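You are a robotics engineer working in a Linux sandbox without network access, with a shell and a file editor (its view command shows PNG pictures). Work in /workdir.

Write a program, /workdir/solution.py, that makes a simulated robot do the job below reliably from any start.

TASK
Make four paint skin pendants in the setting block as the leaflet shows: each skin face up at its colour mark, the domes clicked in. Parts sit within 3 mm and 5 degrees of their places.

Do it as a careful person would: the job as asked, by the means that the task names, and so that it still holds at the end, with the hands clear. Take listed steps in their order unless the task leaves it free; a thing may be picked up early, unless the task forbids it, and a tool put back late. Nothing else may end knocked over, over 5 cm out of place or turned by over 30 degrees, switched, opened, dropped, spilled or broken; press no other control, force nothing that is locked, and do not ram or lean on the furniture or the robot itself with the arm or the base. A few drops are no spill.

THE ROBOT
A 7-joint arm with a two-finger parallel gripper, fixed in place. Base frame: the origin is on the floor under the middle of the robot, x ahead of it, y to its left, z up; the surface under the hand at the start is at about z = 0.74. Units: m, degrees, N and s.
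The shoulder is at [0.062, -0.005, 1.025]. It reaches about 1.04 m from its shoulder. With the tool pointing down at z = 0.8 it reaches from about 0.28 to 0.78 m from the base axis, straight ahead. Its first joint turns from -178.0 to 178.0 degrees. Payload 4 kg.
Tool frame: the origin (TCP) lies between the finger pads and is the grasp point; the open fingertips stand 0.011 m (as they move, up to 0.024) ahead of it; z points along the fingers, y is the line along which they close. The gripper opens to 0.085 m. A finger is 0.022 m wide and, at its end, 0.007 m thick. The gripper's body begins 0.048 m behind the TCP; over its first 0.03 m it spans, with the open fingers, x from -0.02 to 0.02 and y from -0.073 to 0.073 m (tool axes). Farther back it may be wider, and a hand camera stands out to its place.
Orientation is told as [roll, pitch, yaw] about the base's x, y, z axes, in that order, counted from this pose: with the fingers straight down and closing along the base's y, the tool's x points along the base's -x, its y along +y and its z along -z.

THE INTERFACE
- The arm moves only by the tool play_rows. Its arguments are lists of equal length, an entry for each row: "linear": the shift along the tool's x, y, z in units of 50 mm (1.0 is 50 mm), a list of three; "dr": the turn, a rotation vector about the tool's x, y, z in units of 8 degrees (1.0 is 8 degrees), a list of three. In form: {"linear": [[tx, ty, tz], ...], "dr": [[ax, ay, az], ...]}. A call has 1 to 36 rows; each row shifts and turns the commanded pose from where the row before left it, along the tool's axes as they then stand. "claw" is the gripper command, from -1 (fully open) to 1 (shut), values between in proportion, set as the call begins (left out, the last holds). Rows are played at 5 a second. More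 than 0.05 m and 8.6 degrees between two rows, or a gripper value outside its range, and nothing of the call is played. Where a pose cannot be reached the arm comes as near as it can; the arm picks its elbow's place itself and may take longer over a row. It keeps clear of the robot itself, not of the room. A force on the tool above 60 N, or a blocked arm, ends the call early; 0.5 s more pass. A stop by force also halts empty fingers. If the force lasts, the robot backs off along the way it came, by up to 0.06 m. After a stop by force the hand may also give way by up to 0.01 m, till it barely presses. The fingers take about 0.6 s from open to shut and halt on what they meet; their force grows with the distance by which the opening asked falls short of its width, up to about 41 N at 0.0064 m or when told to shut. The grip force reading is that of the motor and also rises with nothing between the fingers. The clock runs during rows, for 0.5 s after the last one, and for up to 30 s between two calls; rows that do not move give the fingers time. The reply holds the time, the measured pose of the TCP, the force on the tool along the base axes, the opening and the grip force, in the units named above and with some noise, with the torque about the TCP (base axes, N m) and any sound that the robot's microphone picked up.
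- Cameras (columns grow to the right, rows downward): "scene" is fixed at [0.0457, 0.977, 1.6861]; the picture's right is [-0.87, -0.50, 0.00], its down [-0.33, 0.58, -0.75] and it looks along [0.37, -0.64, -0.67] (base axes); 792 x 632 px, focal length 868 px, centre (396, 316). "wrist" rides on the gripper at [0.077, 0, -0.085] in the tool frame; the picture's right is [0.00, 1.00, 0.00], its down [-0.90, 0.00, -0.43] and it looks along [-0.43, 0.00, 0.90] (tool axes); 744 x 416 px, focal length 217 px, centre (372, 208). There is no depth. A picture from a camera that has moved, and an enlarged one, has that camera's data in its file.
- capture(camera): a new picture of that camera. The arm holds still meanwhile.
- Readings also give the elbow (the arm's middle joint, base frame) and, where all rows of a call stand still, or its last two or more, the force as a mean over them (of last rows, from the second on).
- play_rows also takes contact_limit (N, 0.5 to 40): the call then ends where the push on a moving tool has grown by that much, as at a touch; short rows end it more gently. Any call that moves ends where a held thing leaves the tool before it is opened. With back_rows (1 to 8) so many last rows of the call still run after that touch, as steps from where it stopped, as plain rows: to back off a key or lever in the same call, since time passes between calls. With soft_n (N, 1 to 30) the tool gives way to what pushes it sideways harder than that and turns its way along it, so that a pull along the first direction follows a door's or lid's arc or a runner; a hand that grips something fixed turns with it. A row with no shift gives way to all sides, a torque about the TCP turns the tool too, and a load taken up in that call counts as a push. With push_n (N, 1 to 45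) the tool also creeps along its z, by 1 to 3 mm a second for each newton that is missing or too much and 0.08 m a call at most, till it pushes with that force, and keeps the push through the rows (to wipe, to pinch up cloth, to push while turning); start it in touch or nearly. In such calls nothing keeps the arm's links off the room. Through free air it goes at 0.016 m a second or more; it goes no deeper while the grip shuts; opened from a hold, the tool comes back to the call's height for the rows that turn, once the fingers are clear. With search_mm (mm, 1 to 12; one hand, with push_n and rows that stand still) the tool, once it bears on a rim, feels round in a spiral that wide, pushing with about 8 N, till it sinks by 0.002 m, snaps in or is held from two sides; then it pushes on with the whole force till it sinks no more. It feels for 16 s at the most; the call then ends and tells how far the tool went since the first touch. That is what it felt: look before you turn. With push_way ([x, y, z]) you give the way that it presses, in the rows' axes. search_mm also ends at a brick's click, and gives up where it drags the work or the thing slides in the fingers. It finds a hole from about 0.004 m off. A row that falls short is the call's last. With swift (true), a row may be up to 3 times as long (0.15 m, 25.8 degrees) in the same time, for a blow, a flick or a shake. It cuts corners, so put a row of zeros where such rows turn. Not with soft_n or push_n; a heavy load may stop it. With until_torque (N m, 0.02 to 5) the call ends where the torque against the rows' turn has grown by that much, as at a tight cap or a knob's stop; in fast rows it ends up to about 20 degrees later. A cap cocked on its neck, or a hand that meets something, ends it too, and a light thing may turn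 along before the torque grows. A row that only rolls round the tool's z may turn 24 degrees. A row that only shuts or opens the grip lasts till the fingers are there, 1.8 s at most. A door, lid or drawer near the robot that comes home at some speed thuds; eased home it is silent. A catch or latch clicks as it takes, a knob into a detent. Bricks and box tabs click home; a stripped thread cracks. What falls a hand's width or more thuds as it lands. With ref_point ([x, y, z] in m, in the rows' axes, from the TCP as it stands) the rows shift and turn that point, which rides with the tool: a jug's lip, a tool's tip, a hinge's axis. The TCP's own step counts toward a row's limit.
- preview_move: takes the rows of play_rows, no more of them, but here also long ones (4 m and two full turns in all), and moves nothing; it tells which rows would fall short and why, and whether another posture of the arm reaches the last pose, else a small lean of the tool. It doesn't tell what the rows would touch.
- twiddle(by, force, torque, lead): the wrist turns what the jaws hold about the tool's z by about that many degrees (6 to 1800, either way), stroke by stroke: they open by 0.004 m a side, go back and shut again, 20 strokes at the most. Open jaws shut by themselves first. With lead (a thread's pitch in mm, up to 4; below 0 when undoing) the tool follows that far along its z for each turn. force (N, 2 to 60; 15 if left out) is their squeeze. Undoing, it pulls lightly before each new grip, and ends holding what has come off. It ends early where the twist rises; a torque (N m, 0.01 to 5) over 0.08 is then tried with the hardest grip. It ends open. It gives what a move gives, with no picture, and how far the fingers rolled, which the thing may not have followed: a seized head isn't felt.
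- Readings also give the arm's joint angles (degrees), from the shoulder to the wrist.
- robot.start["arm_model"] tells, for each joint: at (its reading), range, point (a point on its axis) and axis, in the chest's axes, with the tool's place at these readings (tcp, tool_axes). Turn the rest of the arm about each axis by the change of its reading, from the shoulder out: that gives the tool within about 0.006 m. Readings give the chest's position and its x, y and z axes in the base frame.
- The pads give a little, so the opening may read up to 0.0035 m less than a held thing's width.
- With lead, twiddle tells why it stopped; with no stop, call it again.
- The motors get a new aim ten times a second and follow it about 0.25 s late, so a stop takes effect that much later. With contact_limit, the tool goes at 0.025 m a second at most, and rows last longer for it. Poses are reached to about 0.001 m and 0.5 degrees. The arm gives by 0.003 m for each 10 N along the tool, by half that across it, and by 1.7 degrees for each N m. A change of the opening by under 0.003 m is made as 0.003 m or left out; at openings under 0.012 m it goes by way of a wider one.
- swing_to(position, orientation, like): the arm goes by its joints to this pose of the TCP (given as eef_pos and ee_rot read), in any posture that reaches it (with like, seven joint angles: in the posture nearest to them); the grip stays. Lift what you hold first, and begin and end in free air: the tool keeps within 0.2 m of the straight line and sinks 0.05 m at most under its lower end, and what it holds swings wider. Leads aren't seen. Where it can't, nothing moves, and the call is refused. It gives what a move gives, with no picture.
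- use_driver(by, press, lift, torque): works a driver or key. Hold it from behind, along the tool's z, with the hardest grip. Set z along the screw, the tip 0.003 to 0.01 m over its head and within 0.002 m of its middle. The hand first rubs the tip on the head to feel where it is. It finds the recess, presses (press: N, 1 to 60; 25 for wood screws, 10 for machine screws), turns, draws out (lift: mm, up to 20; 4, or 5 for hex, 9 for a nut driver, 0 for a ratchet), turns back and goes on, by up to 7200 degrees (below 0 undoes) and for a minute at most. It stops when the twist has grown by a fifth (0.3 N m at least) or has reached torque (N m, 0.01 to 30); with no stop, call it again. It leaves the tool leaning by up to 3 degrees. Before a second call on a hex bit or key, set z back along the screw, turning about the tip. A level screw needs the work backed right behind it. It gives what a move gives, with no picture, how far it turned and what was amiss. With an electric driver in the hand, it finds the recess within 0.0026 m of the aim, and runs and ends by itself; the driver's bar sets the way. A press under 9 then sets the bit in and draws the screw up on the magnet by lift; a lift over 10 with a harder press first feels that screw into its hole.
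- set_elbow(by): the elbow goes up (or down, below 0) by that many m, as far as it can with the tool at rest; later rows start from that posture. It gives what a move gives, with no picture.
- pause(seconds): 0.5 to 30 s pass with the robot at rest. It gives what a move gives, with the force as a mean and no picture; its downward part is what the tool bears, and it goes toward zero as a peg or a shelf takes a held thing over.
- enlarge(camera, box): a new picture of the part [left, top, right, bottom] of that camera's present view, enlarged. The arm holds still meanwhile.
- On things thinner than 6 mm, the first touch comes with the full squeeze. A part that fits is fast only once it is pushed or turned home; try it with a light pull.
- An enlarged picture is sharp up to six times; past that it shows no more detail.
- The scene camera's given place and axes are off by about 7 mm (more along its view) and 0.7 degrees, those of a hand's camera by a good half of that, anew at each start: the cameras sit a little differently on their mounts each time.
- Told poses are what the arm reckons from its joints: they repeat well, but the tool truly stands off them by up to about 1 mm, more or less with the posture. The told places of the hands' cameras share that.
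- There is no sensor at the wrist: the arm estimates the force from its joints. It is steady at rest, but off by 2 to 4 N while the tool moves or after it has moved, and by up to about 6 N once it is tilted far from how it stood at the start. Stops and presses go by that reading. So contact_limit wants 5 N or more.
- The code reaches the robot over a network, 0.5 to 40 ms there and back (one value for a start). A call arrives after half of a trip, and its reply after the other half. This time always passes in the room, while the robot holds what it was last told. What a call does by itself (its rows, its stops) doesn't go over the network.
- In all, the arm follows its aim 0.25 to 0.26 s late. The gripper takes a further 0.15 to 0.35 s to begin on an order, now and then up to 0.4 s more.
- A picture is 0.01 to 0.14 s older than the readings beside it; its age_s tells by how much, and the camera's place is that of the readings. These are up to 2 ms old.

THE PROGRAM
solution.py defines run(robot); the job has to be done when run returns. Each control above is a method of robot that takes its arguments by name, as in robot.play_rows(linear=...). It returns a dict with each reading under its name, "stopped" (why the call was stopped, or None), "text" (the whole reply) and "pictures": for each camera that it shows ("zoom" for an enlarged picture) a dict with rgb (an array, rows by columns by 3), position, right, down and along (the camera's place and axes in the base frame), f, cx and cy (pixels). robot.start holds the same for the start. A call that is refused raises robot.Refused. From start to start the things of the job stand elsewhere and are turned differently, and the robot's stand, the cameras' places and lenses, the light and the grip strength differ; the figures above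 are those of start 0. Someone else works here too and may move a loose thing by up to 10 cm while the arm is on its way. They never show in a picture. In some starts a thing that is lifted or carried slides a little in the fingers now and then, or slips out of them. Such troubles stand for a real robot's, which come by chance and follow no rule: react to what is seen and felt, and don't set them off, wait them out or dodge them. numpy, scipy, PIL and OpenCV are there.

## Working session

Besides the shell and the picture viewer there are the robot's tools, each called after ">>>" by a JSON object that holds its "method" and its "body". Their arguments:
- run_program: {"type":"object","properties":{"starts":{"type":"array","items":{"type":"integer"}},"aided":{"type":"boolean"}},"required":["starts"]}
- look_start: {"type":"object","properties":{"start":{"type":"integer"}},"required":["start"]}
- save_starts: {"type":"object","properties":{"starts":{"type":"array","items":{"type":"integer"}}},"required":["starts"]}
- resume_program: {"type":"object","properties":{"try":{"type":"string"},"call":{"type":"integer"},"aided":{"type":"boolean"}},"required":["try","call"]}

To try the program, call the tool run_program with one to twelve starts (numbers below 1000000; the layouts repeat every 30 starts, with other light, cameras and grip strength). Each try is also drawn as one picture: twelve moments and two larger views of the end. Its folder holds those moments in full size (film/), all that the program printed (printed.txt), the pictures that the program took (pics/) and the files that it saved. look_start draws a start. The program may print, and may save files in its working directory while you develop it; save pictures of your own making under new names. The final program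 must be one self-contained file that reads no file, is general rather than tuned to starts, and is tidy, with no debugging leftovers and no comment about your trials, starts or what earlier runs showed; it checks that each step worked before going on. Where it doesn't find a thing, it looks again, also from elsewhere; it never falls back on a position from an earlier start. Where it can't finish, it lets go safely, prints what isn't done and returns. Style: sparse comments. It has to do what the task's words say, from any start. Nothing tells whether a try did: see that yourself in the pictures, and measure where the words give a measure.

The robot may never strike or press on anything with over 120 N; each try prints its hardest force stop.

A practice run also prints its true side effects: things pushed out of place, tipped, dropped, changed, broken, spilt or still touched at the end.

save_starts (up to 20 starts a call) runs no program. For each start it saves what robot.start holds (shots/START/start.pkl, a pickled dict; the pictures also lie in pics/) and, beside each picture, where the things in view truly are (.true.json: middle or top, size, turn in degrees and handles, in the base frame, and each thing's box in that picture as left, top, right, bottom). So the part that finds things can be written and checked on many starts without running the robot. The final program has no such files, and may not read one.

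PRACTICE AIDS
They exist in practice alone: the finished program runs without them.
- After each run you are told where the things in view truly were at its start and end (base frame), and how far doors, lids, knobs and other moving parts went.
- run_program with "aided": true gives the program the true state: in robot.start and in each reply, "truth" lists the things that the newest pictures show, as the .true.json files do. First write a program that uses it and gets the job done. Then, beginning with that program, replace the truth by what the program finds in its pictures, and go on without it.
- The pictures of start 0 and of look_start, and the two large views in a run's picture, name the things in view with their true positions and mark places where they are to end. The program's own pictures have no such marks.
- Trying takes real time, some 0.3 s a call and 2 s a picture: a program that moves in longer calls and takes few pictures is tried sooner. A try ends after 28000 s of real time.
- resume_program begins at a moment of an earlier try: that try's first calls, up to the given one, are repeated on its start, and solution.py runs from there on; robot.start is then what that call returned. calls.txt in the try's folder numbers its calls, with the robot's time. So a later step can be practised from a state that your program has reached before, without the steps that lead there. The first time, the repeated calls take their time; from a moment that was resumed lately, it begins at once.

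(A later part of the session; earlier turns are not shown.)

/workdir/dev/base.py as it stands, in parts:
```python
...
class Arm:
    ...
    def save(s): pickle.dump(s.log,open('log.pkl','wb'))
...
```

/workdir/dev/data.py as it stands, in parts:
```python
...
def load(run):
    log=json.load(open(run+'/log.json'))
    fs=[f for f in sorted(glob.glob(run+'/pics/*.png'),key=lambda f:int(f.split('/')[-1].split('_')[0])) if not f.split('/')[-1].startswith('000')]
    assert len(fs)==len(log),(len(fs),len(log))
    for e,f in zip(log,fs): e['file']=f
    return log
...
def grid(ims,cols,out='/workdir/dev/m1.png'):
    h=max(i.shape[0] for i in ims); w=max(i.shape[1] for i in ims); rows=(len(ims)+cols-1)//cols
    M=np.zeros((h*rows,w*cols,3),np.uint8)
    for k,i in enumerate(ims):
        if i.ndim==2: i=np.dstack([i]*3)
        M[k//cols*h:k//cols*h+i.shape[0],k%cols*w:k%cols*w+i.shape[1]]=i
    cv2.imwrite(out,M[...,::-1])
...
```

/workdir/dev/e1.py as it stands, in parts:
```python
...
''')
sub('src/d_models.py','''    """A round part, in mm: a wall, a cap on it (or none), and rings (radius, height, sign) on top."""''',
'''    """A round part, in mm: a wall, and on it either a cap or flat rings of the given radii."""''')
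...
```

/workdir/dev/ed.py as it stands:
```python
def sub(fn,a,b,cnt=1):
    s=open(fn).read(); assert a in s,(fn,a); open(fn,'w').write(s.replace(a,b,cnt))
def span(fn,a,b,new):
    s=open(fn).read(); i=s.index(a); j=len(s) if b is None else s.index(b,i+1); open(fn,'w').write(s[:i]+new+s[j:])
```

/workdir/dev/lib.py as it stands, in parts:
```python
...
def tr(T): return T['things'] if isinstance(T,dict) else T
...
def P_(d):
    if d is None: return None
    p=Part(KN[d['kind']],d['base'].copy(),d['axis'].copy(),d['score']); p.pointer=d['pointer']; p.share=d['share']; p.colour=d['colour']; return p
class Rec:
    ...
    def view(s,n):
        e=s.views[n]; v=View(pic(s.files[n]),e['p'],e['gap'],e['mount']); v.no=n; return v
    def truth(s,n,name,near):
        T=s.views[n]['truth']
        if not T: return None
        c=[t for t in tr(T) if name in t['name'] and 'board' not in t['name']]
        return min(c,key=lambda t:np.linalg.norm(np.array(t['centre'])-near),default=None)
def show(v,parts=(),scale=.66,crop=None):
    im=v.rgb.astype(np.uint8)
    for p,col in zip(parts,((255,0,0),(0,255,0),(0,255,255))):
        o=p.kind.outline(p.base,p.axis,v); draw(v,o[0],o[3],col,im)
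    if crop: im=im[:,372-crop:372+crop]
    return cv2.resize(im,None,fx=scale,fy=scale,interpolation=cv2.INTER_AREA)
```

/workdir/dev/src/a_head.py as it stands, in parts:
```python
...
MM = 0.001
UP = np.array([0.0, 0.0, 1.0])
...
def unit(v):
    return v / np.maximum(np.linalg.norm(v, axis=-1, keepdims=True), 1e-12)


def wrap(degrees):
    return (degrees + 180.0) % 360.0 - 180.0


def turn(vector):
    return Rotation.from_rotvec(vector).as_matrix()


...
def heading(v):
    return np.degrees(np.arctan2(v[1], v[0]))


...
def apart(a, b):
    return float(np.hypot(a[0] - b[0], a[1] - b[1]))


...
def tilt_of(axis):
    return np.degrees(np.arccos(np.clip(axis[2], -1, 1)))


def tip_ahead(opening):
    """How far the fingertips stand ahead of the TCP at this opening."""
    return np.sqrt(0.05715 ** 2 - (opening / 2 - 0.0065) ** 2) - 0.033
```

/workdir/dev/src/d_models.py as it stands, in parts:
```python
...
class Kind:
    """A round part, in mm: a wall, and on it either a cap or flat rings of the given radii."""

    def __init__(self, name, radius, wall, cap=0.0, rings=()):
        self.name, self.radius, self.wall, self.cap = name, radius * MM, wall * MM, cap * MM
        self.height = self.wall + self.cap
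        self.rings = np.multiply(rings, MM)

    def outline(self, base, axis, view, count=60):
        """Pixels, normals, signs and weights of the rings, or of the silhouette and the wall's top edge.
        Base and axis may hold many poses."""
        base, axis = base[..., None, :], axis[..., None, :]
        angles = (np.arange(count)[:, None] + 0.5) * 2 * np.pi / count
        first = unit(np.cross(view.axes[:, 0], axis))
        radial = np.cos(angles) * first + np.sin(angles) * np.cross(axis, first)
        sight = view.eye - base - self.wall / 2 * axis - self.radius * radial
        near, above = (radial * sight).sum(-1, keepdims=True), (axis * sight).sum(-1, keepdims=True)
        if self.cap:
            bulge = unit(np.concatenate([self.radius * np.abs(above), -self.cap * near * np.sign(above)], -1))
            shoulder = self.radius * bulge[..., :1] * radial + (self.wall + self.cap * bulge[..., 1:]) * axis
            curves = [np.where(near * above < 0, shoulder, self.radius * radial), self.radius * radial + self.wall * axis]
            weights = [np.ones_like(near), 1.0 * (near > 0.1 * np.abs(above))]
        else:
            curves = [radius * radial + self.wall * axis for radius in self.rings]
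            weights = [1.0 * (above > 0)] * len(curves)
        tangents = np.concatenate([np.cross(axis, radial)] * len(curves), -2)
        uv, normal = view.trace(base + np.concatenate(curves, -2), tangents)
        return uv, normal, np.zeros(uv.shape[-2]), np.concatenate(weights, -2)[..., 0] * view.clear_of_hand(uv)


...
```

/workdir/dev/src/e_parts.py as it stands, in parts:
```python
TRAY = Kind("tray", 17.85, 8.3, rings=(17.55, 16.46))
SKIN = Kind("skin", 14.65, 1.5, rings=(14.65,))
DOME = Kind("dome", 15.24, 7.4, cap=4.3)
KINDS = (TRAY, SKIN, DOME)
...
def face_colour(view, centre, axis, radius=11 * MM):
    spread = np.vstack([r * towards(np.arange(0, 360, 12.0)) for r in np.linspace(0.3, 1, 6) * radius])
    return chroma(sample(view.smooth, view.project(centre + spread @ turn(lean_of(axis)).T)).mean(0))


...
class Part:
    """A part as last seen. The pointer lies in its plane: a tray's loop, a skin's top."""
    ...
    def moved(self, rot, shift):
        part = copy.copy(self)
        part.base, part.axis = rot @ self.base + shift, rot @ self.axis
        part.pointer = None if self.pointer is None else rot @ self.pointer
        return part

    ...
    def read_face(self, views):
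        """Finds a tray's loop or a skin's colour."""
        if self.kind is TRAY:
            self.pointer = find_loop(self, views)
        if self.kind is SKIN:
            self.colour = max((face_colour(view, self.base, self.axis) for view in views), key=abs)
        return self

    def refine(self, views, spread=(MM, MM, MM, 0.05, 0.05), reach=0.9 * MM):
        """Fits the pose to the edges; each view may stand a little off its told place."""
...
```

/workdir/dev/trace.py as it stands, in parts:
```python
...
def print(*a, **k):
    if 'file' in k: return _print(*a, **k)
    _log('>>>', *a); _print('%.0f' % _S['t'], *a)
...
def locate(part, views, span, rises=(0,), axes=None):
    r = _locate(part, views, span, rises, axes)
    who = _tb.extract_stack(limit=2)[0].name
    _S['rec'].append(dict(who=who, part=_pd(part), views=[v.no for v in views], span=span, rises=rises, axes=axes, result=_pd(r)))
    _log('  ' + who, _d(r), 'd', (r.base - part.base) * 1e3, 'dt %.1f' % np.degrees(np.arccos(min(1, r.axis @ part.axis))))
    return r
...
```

View /workdir/dev/m1.png

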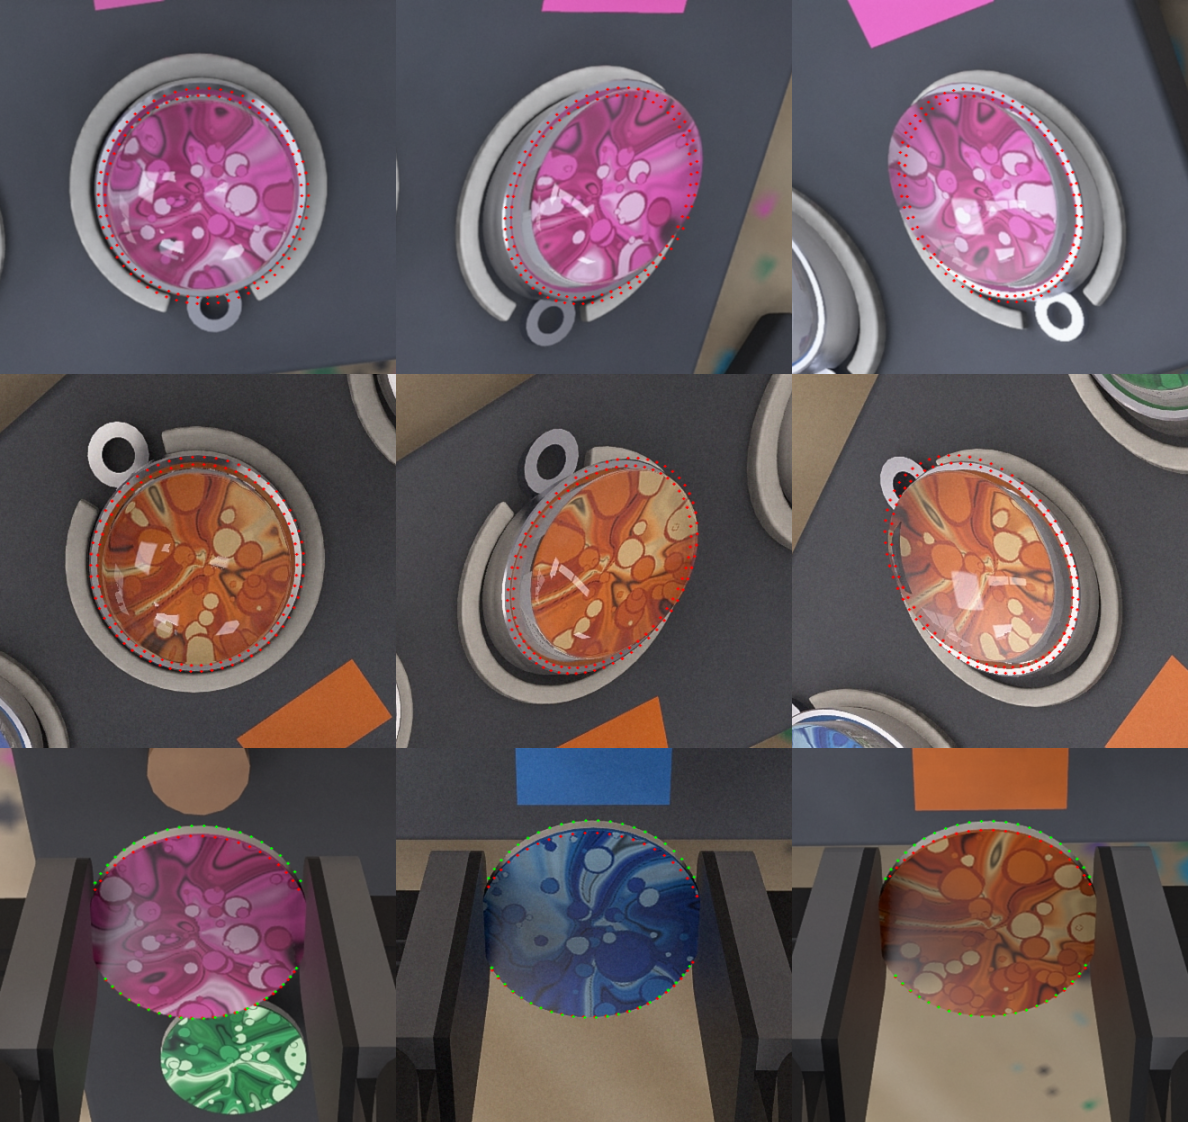

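```bash
cd /workdir/dev; cat > t23.py <<'E'
from lib import *
ims=[]
for run,n in (('019_start63',648),('019_start63',654),('019_start66',518),('019_start66',526),('019_start62',548),('019_start64',598),('019_start61',168),('019_start63',243)):
    R=Rec(run); es=[e for e in R.rec if e['who']=='check_held' and e['views'][0]==n]
    ims.append(show(R.view(n),[P_(e['result']) for e in es],.9,210))
    v=R.view(n); t=R.truth(n,es[0]['part']['kind'],es[0]['part']['base']); p=P_(es[0]['part'])
    print(run,n,'truth tilt',t['tilt'],'centre-base(expected) in tool',((np.array(t['centre'])-p.base)@v.tool_rot*1e3),'exp tilt %.1f'%tilt_of(p.axis))
grid(ims,4)
E
python t23.py; awk '{n=substr($2,2)+0; if(n>=630&&n<=690) print}' ../runs/019_start63/trace.txt | grep -v "  check_held" | cut -c1-170
```

```text
019_start63 648 truth tilt 30 centre-base(expected) in tool [ 0.18  1.08 -6.24] exp tilt 29.4
019_start63 654 truth tilt 30 centre-base(expected) in tool [ 0.03  1.35 -6.9 ] exp tilt 29.4
019_start66 518 truth tilt 23 centre-base(expected) in tool [-0.28 -0.08 -7.17] exp tilt 22.6
019_start66 526 truth tilt 3 centre-base(expected) in tool [ 1.05  0.61 -8.13] exp tilt 0.1
019_start62 548 truth tilt 2 centre-base(expected) in tool [ 1.12  0.18 -6.44] exp tilt 0.0
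019_start64 598 truth tilt 4 centre-base(expected) in tool [ 0.18  1.43 -7.68] exp tilt 0.2
019_start61 168 truth tilt 28 centre-base(expected) in tool [ 2.38  4.39 -5.63] exp tilt 22.4
019_start63 243 truth tilt 2 centre-base(expected) in tool [ 4.95 -1.66 -5.32] exp tilt 0.1
 706.0 #630    ! stopped in row 15:  [582.  186.1 808.6] [0.8, 0.4, 0.8] 0.0
 710.3 #636    !  ['heard: snap'] [582.3 186.  806.7] [-4.2, -2.5, 18.3] 0.0
 712.4 #638 take_step =========== 2 [4, 4, 4, 2]
 712.4 #638 plan_grip dome lean 29 slant 0 spin -46 h 3.4
 720.6 #642   pick dome [ 615.4 -210.4  747.3] tilt 29.4 sc 0.64 sh 0.88  d [0.  1.1 0.2] dt 0.0
 733.6 #657 check_held base [-9.2 -0.7 33.7] axis [-10.5   1.2] gap 30.4 
 733.6 #657 free_place [ 588.8 -181.6  748.7]
 740.8 #659    ! stopped in row 20:  [ 590.4 -197.1  775.3] [1.4, -0.3, 0.8] 0.0304
 740.8 #659 let_go at [ 588.4 -182.   743.8] spin -62 lean 10.7
 753.4 #671 identify [ 588.8 -181.6] -> dome [ 589.3 -193.1  748.8] tilt 0.4 sc 0.75 sh 0.91 
 753.4 #671 plan_grip dome lean 0 slant 0 spin -3 h 3.4
 759.1 #675   pick dome [ 589.3 -192.9  748.8] tilt 0.1 sc 0.79 sh 0.96  d [-0.   0.2  0.1] dt 0.1
 765.6 #681 check_held base [ 0.2 -0.1 27.1] axis [-0.1  0.1] gap 30.0 
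 770.8 #684 see_block True nest 3 [638.2 193.7 764.3] yaw 7.5
 770.8 #685   bring tray [638.1 194.6 764.4] tilt 0.1 sc 0.77 sh 0.95  d [-0.2  0.9  0.1] dt 0.1
 770.8 #686 check_held base [ 1.   0.1 27.3] axis [-0.4 -0. ] gap 30.0 
 770.8 #686 bring seat [638.1 194.6 770.4]
 776.9 #688    ! stopped in row 20:  [638.6 193.7 798.7] [1.1, -0.4, 1.0] 0.03
 777.9 #689 let_go at [638.7 194.8 771.4] spin 78 lean 0.1
```

View /workdir/dev/m1.png

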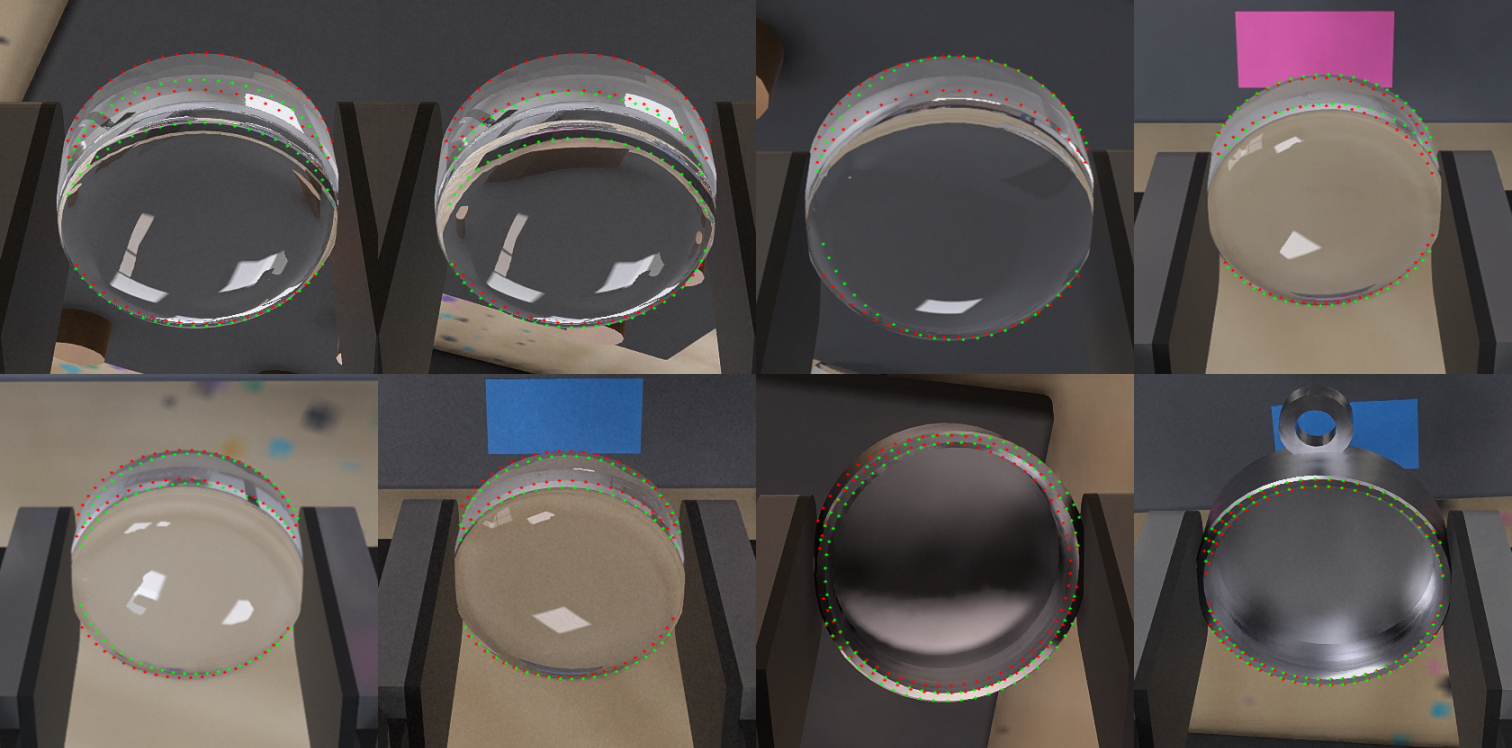

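```bash
cd /workdir/dev; cat > e3.py <<'E'
from ed import *
sub('src/d_models.py','''"""A round part, in mm: a wall, and on it either a cap or flat rings of the given radii."""''','''"""A round part, in mm: a wall, and on it a cap, or a rim with edges at the given radii."""''')
span('src/d_models.py','        if self.cap:\n','        tangents = np.conc','''        if len(self.rings):
            curves = [radius * radial + self.wall * axis for radius in self.rings]
            weights = [1.0 * (above > 0)] * len(curves)
        else:
            bulge = unit(np.concatenate([self.radius * np.abs(above), -self.cap * near * np.sign(above)], -1))
            shoulder = self.radius * bulge[..., :1] * radial + (self.wall + self.cap * bulge[..., 1:]) * axis
            curves = [np.where(near * above < 0, shoulder, self.radius * radial), self.radius * radial + self.wall * axis]
            weights = [np.ones_like(near), 1.0 * (near > 0.1 * np.abs(above))]
''')
E
python e3.py; cat > t24.py <<'E'
from lib import *
Rs=[Rec(r) for r in sorted(glob.glob('/workdir/runs/019*'))]
data={'check_held':[], 'pick':[]}
for R in Rs:
    for who in data:
        es=[e for e in R.rec if e['who']==who and e['part']['kind']=='skin']
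        if who=='check_held': es=es[::2]
        data[who]+=[(R.view(e['views'][0]),P_(e['result'])) for e in es[::2]]
for who,D in data.items():
    for r,w,rings in ((14.65,1.5,(14.65,)),(14.65,2.0,()),(14.65,1.6,()),(14.65,2.3,()),(14.5,2,()),(14.8,2,())):
        K=Kind('skin',r,w,rings=rings); out=[]
        for v,p in D:
            q=Part(K,p.base+(1.5-w)*MM*p.axis,p.axis)
            a=locate(q,[v],1.5*MM); b=copy.copy(a).refine([v],(MM,MM,2*MM,.08,.08))
            out.append([a.score,a.share,b.share,*((b.base-q.base)@v.tool_rot*1e3),np.degrees((b.axis-q.axis)@v.tool_rot[:,0])])
        out=np.array(out); print(who,len(D),r,w,rings,out.mean(0),out.std(0)[3:],out.min(0)[:2])
E
python t24.py
```

```text
check_held 37 14.65 1.5 (14.65,) [ 0.57  0.92  0.96  0.26  0.01 -0.23  0.39] [0.37 0.12 0.5  0.73] [0.46 0.75]
check_held 37 14.65 2.0 () [ 0.62  0.85  0.94  0.11  0.01 -0.11  0.35] [0.38 0.1  0.51 1.34] [0.55 0.54]
check_held 37 14.65 1.6 () [ 0.62  0.78  0.85  0.35  0.01 -0.43  0.05] [0.35 0.1  0.41 1.1 ] [0.55 0.46]
check_held 37 14.65 2.3 () [ 0.61  0.84  0.95 -0.26  0.01  0.28  0.28] [0.46 0.1  0.56 1.44] [0.55 0.57]
check_held 37 14.5 2 () [ 0.59  0.78  0.96  0.55 -0.02 -0.79  0.26] [0.47 0.11 0.48 1.7 ] [0.5  0.54]
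check_held 37 14.8 2 () [ 0.62  0.83  0.95 -0.63  0.    0.81  0.08] [0.47 0.1  0.63 1.5 ] [0.56 0.52]
pick 13 14.65 1.5 (14.65,) [ 0.58  0.98  0.97 -0.02  0.    0.03  0.06] [0.06 0.   0.1  0.08] [0.55 0.93]
pick 13 14.65 2.0 () [ 0.6   0.88  0.91  0.11 -0.01 -0.08  0.47] [0.06 0.01 0.1  0.51] [0.54 0.84]
pick 13 14.65 1.6 () [ 0.6   0.8   0.87  0.24 -0.01 -0.17  0.94] [0.14 0.01 0.12 0.53] [0.55 0.73]
pick 13 14.65 2.3 () [ 0.6   0.98  0.98  0.05 -0.   -0.04  0.11] [0.06 0.   0.1  0.1 ] [0.54 0.96]
pick 13 14.5 2 () [ 0.56  0.72  0.9   0.83 -0.01 -1.34  0.53] [0.06 0.02 0.09 0.5 ] [0.51 0.6 ]
pick 13 14.8 2 () [ 0.61  0.86  0.9  -0.61 -0.01  1.19  0.41] [0.05 0.01 0.11 0.51] [0.56 0.82]
```

```bash
cd /workdir/dev; sed -i 's/for r,w,rings in .*/for r,w,rings in ((14.65,2.3,()),(14.65,2.45,()),(14.65,2.6,()),(14.7,2.35,()),(14.6,2.35,())):/' t24.py; python t24.py; grep -h "identify.*skin" ../runs/019*/trace.txt | awk '{print $(NF-9)}' | tr -d ']' | sort | tr '\n' ' '
```

```text
check_held 37 14.65 2.3 () [ 0.61  0.84  0.95 -0.26  0.01  0.28  0.28] [0.46 0.1  0.56 1.44] [0.55 0.57]
check_held 37 14.65 2.45 () [ 0.61  0.83  0.89 -0.3   0.01  0.3   0.15] [0.48 0.1  0.59 1.43] [0.55 0.57]
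check_held 37 14.65 2.6 () [ 0.61  0.83  0.85 -0.25  0.01  0.24  0.11] [0.49 0.1  0.63 1.26] [0.54 0.54]
check_held 37 14.7 2.35 () [ 0.62  0.84  0.93 -0.51  0.    0.6   0.26] [0.47 0.11 0.58 1.36] [0.56 0.59]
check_held 37 14.6 2.35 () [ 0.6   0.83  0.92 -0.01  0.01 -0.06  0.34] [0.47 0.1  0.59 1.38] [0.53 0.59]
pick 13 14.65 2.3 () [ 0.6   0.98  0.98  0.05 -0.   -0.04  0.11] [0.06 0.   0.1  0.1 ] [0.54 0.96]
pick 13 14.65 2.45 () [ 0.6   0.98  0.98 -0.03 -0.    0.06  0.12] [0.06 0.   0.1  0.08] [0.54 0.96]
pick 13 14.65 2.6 () [ 0.6   0.98  0.98 -0.12 -0.    0.18  0.13] [0.06 0.   0.1  0.07] [0.54 0.96]
pick 13 14.7 2.35 () [ 0.61  0.97  0.98 -0.22 -0.    0.41  0.09] [0.06 0.01 0.1  0.09] [0.56 0.93]
pick 13 14.6 2.35 () [ 0.58  0.98  0.98  0.27 -0.   -0.44  0.13] [0.06 0.01 0.09 0.09] [0.53 0.95]
   758.1 758.1 758.2 758.2 758.2 758.3 758.3 758.3 758.4 758.4 758.4 758.4 758.4 758.4 758.5 758.5 758.6 758.7 758.9 759.1 759.1 759.3 
```

```bash
cd /workdir/dev; sed -i 's/SKIN = Kind("skin", 14.65, 1.5, rings=(14.65,))/SKIN = Kind("skin", 14.65, 2.2)/' src/e_parts.py; cat > t25.py <<'E'
from lib import *
import sys
part_no=int(sys.argv[1])
rows=[]
PERT=[(0,0,0),(0,1.5,0),(0,3,0),(2,0,0),(-2,0,0),(4,0,0),(-4,0,0),(0,0,12),(0,0,-12),(1,2,25),(-1,1,-25)]
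for r in sorted(glob.glob('/workdir/runs/019*')+glob.glob('/workdir/runs/015*'))[part_no::2]:
    R=Rec(r); es=[e for e in R.rec if e['who']=='check_held'][::2]; prev=-9; ok=True
    for e in es:
        n=e['views'][0]; first=n-prev>3; prev=n
        p=P_(e['part']); v=R.view(n)
        if not first: continue
        if p.kind is SKIN: p.base=p.base-.7*MM*p.axis
        t=R.truth(n,p.kind.name,p.base)
        if abs(t['tilt']-tilt_of(p.axis))>4 or (p.kind is TRAY and n>660): continue
        true=locate(p,[v],1.5*MM); rot=v.tool_rot
        for k,(dx,dz,a) in enumerate(PERT):
            if k and (k+n)%3 and p.kind is not DOME: continue
            c=v.tool_pos+rot[:,2]*tip_ahead(v.gap); T=turn(rot[:,1]*np.radians(a))
            q=true.moved(T,c-T@c-rot@np.array([dx,0,dz])*MM) if k else p
            kept=locate(q,[v],1.5*MM)
            swings = turn(np.radians(np.arange(-42, 43, 3))[:, None] * rot[:, 1])
            slid = locate(q, [v], 8 * MM, np.arange(-4, 2) * MM, swings @ q.axis)
            f=lambda s:[s.score,s.share,*((s.base-true.base)@rot*1e3),np.degrees(np.arccos(min(1,s.axis@true.axis))),np.linalg.norm(s.base-q.base)*1e3,np.degrees(np.arccos(min(1,s.axis@q.axis)))]
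            rows.append([KINDS.index(p.kind),k,int(r.split('start')[1]),n]+f(kept)+f(slid))
np.save('inhand%d.npy'%part_no,rows)
E
export OMP_NUM_THREADS=1; time (python t25.py 0 & python t25.py 1; wait)
cat > t26.py <<'E'
import numpy as np
np.set_printoptions(precision=2,suppress=True,linewidth=200)
D=np.vstack([np.load('inhand%d.npy'%k) for k in (0,1)]); K,S=D[:,4:12],D[:,12:20]
for kind in range(3):
    m=(D[:,0]==kind)&(D[:,1]==0); print(kind,m.sum(),'kept score',np.percentile(K[m,0],(0,10,50)),'share',np.percentile(K[m,1],(0,10,50)),'ratio',np.percentile((S[:,0]*S[:,1]/K[:,0]/K[:,1])[m],(50,90,100)))
for base,pm,pd in ((1.2,0,0),(1.1,.05,.005),(1.15,.05,.01),(1.1,.08,.01),(1.3,0,0),(1.0,0,0)):
    use=S[:,0]*S[:,1]>K[:,0]*K[:,1]*(base+pm*S[:,6]+pd*S[:,7]); C=np.where(use[:,None],S,K)
    there=(C[:,0]>.33)&(C[:,1]>.5); good=(abs(C[:,2])<1.1)&(C[:,5]<6)&there
    print(base,pm,pd)
    for kind in range(3): print('   ',np.array([good[(D[:,0]==kind)&(D[:,1]==k)].mean() for k in range(11)]),'used0 %.2f'%use[(D[:,0]==kind)&(D[:,1]==0)].mean(),'there %.2f'%there[D[:,0]==kind].mean())
E
python t26.py
```

```text
0 73 kept score [0.57 0.64 0.71] share [0.75 0.86 0.96] ratio [1.05 1.15 1.31]
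1 61 kept score [0.54 0.57 0.62] share [0.67 0.74 0.88] ratio [1.18 1.41 1.53]
2 70 kept score [0.48 0.52 0.62] share [0.68 0.76 0.88] ratio [1.02 1.21 1.38]
1.2 0 0
    [0.99 0.76 0.93 0.96 1.   0.96 0.93 0.94 0.96 0.82 0.94] used0 0.01 there 1.00
    [0.93 1.   0.9  1.   1.   0.8  1.   0.97 0.85 1.   0.97] used0 0.36 there 1.00
    [0.91 0.79 0.63 0.93 0.93 0.61 0.37 0.46 0.44 0.67 0.5 ] used0 0.14 there 1.00
1.1 0.05 0.005
    [0.99 0.82 0.93 0.96 0.94 0.96 0.93 0.94 0.96 0.82 0.94] used0 0.14 there 1.00
    [0.93 1.   0.95 1.   1.   0.8  1.   0.97 0.85 1.   0.97] used0 0.56 there 1.00
    [0.97 0.87 0.63 0.97 0.94 0.7  0.44 0.46 0.44 0.67 0.5 ] used0 0.13 there 0.99
1.15 0.05 0.01
    [0.99 0.76 0.89 0.96 1.   0.96 0.93 0.94 0.93 0.82 0.94] used0 0.01 there 1.00
    [0.93 0.97 0.9  1.   1.   0.8  1.   0.97 0.85 1.   0.97] used0 0.38 there 1.00
    [1.   0.91 0.64 0.97 1.   0.71 0.46 0.46 0.44 0.67 0.5 ] used0 0.04 there 0.99
1.1 0.08 0.01
    [0.99 0.76 0.89 0.96 1.   0.96 0.96 0.94 0.96 0.82 0.94] used0 0.07 there 1.00
    [0.95 0.97 0.9  1.   1.   0.8  1.   0.97 0.85 1.   0.97] used0 0.44 there 1.00
    [1.   0.91 0.63 0.99 1.   0.71 0.5  0.46 0.44 0.67 0.5 ] used0 0.07 there 0.98
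1.3 0 0
    [0.99 0.29 0.89 0.96 1.   0.96 0.93 0.94 0.96 0.82 0.94] used0 0.01 there 1.00
    [0.95 0.97 0.9  1.   1.   0.8  1.   0.97 0.85 1.   0.97] used0 0.18 there 1.00
    [0.99 0.84 0.63 0.96 0.96 0.63 0.37 0.46 0.44 0.67 0.5 ] used0 0.03 there 1.00
1.0 0 0
    [0.96 0.94 0.93 0.89 0.94 0.96 0.93 0.94 0.96 0.82 0.94] used0 0.93 there 1.00
    [0.9  1.   0.95 1.   0.94 0.8  1.   0.97 0.85 1.   0.97] used0 0.98 there 1.00
    [0.83 0.6  0.63 0.76 0.69 0.61 0.37 0.46 0.47 0.67 0.5 ] used0 0.53 there 1.00
real	2m51.775s
user	5m29.828s
sys	0m2.933s
```

```bash
cd /workdir/dev; cat > t27.py <<'E'
from lib import *
for r in sorted(glob.glob('/workdir/runs/019*')+glob.glob('/workdir/runs/015*')):
    R=Rec(r); es=[e for e in R.rec if e['who']=='review']; line=''; emp=[]; sk=[]
    for k,e in enumerate(es):
        V=[R.view(n) for n in e['views']]; p=P_(e['part']); n=e['views'][0]
        d=R.truth(n,'dome',p.base); t=R.truth(n,'tray',p.base); s=R.truth(n,'skin',p.base)
        has=lambda t: t is not None and apart(t['centre'],p.base)<.008
        if has(d):
            q=locate(p,V,9*MM).read_face(V)
            line+=' | %.2f %.2f %.1f %s'%(q.score,q.share,apart(q.base,p.base)*1e3,'None' if q.pointer is None else '%.1f'%wrap(heading(q.pointer)-90-t['yaw']))
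        else:
            q=P_(e['result']); c=sorted(abs(face_colour(v,q.base+TRAY.wall*UP,UP,8*MM)) for v in V)
            (sk if has(s) else emp).append(c)
    print(r[14:],line); print('     empty max',np.max(emp,0),'skin min',np.min(sk,0))
E
python t27.py
```

```text
015_start0  | 0.57 0.74 0.8 -0.1 | 0.70 0.85 1.1 0.3 | 0.71 0.83 1.0 -0.5 | 0.70 0.85 0.8 -0.5 | 0.68 0.83 0.4 -0.0
     empty max [0.01 0.02 0.07] skin min [0.12 0.34 0.37]
015_start38  | 0.72 0.84 1.1 -0.1
     empty max [0.   0.06 0.08] skin min [0.22 0.34 0.35]
019_start61  | 0.73 0.86 0.8 0.2 | 0.76 0.86 1.1 0.0 | 0.73 0.86 0.7 -0.6 | 0.76 0.86 1.0 0.4
     empty max [0.08 0.08 0.09] skin min [0.23 0.32 0.32]
019_start62  | 0.69 0.82 1.0 0.2 | 0.66 0.57 1.5 1.8 | 0.68 0.65 1.6 1.4 | 0.68 0.83 0.9 0.3 | 0.71 0.84 1.1 -0.2 | 0.74 0.83 1.1 -0.5 | 0.75 0.82 1.0 0.3
     empty max [0.04 0.09 0.1 ] skin min [0.15 0.33 0.34]
019_start63  | 0.69 0.82 1.0 -0.2 | 0.72 0.84 1.1 -0.6 | 0.71 0.86 1.2 -0.0 | 0.74 0.86 0.9 -0.4
     empty max [0.02 0.03 0.05] skin min [0.16 0.33 0.34]
019_start64  | 0.68 0.88 0.9 -0.4 | 0.69 0.85 0.8 0.4 | 0.69 0.85 0.9 0.4 | 0.66 0.82 0.7 0.3 | 0.68 0.87 1.0 0.5
     empty max [0.02 0.03 0.04] skin min [0.22 0.31 0.34]
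019_start65  | 0.72 0.84 1.0 -0.1 | 0.73 0.83 1.0 0.2 | 0.73 0.83 0.7 0.1 | 0.73 0.83 0.9 0.1
     empty max [0.04 0.04 0.05] skin min [0.1  0.32 0.34]
019_start66  | 0.72 0.86 1.4 0.3 | 0.75 0.85 1.4 -0.1 | 0.72 0.85 0.9 0.5 | 0.73 0.86 1.4 0.3
     empty max [0.02 0.05 0.06] skin min [0.22 0.33 0.34]
```

```bash
cd /workdir/dev; python - <<'E'
from lib import *
ims=[]
for r in ('019_start64','019_start65'):
    fs=sorted(glob.glob('/workdir/runs/'+r+'/film/*.png'))
    for f in (fs[0],fs[1],fs[-1]): ims.append(cv2.resize(cv2.imread(f)[...,::-1],(500,400),interpolation=cv2.INTER_AREA))
    R=Rec(r); last=None
    for n,v in R.views.items():
        for t in tr(v['truth'] or []):
            if 'leaflet' in t['name'] and t['centre']!=last: last=t['centre']; print(r,n,v['t'],t)
grid(ims,3)
E
grep -h "identify.*None" ../runs/019_start64/trace.txt; grep -h "survey" ../runs/019*/trace.txt
```

```text
019_start64 4 7.6 {'name': 'pendant leaflet', 'centre': [0.818, 0.105, 0.873], 'size': [0.42, 0.193, 0.265], 'yaw': -92.0, 'tilt': 0, 'foot_top_z': [0.74, 1.005]}
019_start64 50 53.5 {'name': 'pendant leaflet', 'centre': [0.913, 0.086, 0.879], 'size': [0.42, 0.193, 0.265], 'yaw': -90.0, 'tilt': 4, 'foot_top_z': [0.74, 1.018]}
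019_start64 53 56.0 {'name': 'pendant leaflet', 'centre': [0.904, 0.086, 0.873], 'size': [0.42, 0.193, 0.265], 'yaw': -90.0, 'tilt': 0, 'foot_top_z': [0.74, 1.005]}
019_start65 4 6.8 {'name': 'pendant leaflet', 'centre': [0.785, 0.253, 0.873], 'size': [0.42, 0.193, 0.265], 'yaw': -95.0, 'tilt': 0, 'foot_top_z': [0.74, 1.005]}
019_start65 50 50.1 {'name': 'pendant leaflet', 'centre': [0.91, 0.175, 0.877], 'size': [0.42, 0.193, 0.265], 'yaw': -90.0, 'tilt': 3, 'foot_top_z': [0.74, 1.015]}
019_start65 65 65.4 {'name': 'pendant leaflet', 'centre': [0.904, 0.174, 0.873], 'size': [0.42, 0.193, 0.265], 'yaw': -90.0, 'tilt': 0, 'foot_top_z': [0.74, 1.005]}
 315.1 #281 identify [902.5  49.8] -> None
 317.4 #284 identify [925.5  39.3] -> None
 319.7 #287 identify [918.5  88.3] -> None
 322.0 #290 identify [938.5  90.8] -> None
 324.2 #293 identify [946.5  73. ] -> None
 326.5 #296 identify [937.5 111.8] -> None
 329.1 #299 identify [958.5  27. ] -> None
 329.1 #300 identify [950.  171.8] -> None
  72.9 #74 survey 13 spots, boards [[190.0, 146.0], [146.0, 252.0]]
  74.4 #71 survey 12 spots, boards [[146.0, 188.0], [146.0, 252.0]]
  90.0 #83 survey 12 spots, boards [[142.0, 188.0], [146.0, 252.0]]
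  88.0 #83 survey 20 spots, boards [[190.0, 146.0], [182.0, 112.0], [148.0, 254.0]]
  82.3 #80 survey 12 spots, boards [[194.0, 146.0], [152.0, 110.0], [146.0, 254.0]]
  84.6 #80 survey 12 spots, boards [[192.0, 144.0], [144.0, 250.0]]
```

View /workdir/dev/m1.png

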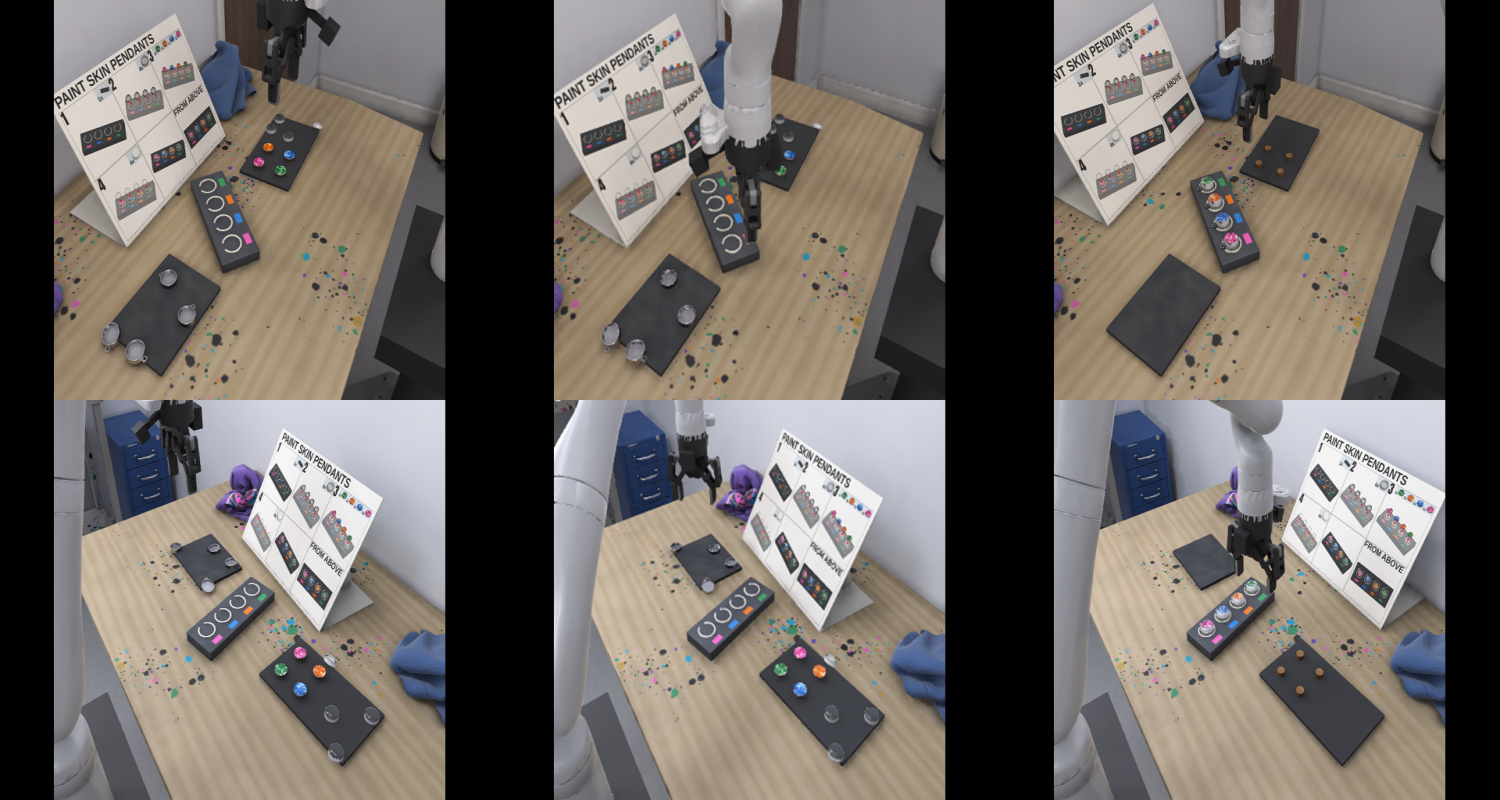

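```bash
cd /workdir/dev; python - <<'E'
from lib import *
ims=[cv2.imread('/workdir/runs/019_start%d/map.png'%k)[...,::-1][50:650,100:600] for k in (64,65,66)]
grid(ims,3)
R=Rec('019_start64')
for n,v in R.views.items():
    if 25<n<60: print(n,v['t'],v['p'])
E
```

```text
26 27.4 [0.53 0.38 1.03]
29 31.6 [0.48 0.33 0.92]
32 34.0 [0.54 0.36 0.93]
35 36.8 [0.43 0.28 0.92]
38 39.8 [0.57 0.4  0.93]
41 42.8 [0.54 0.24 0.92]
44 46.0 [0.43 0.42 0.93]
47 49.0 [0.4  0.22 0.92]
50 53.5 [0.89 0.09 0.91]
53 56.0 [0.82 0.06 0.9 ]
56 60.2 [ 0.45 -0.11  0.93]
59 62.5 [ 0.51 -0.14  0.92]
```

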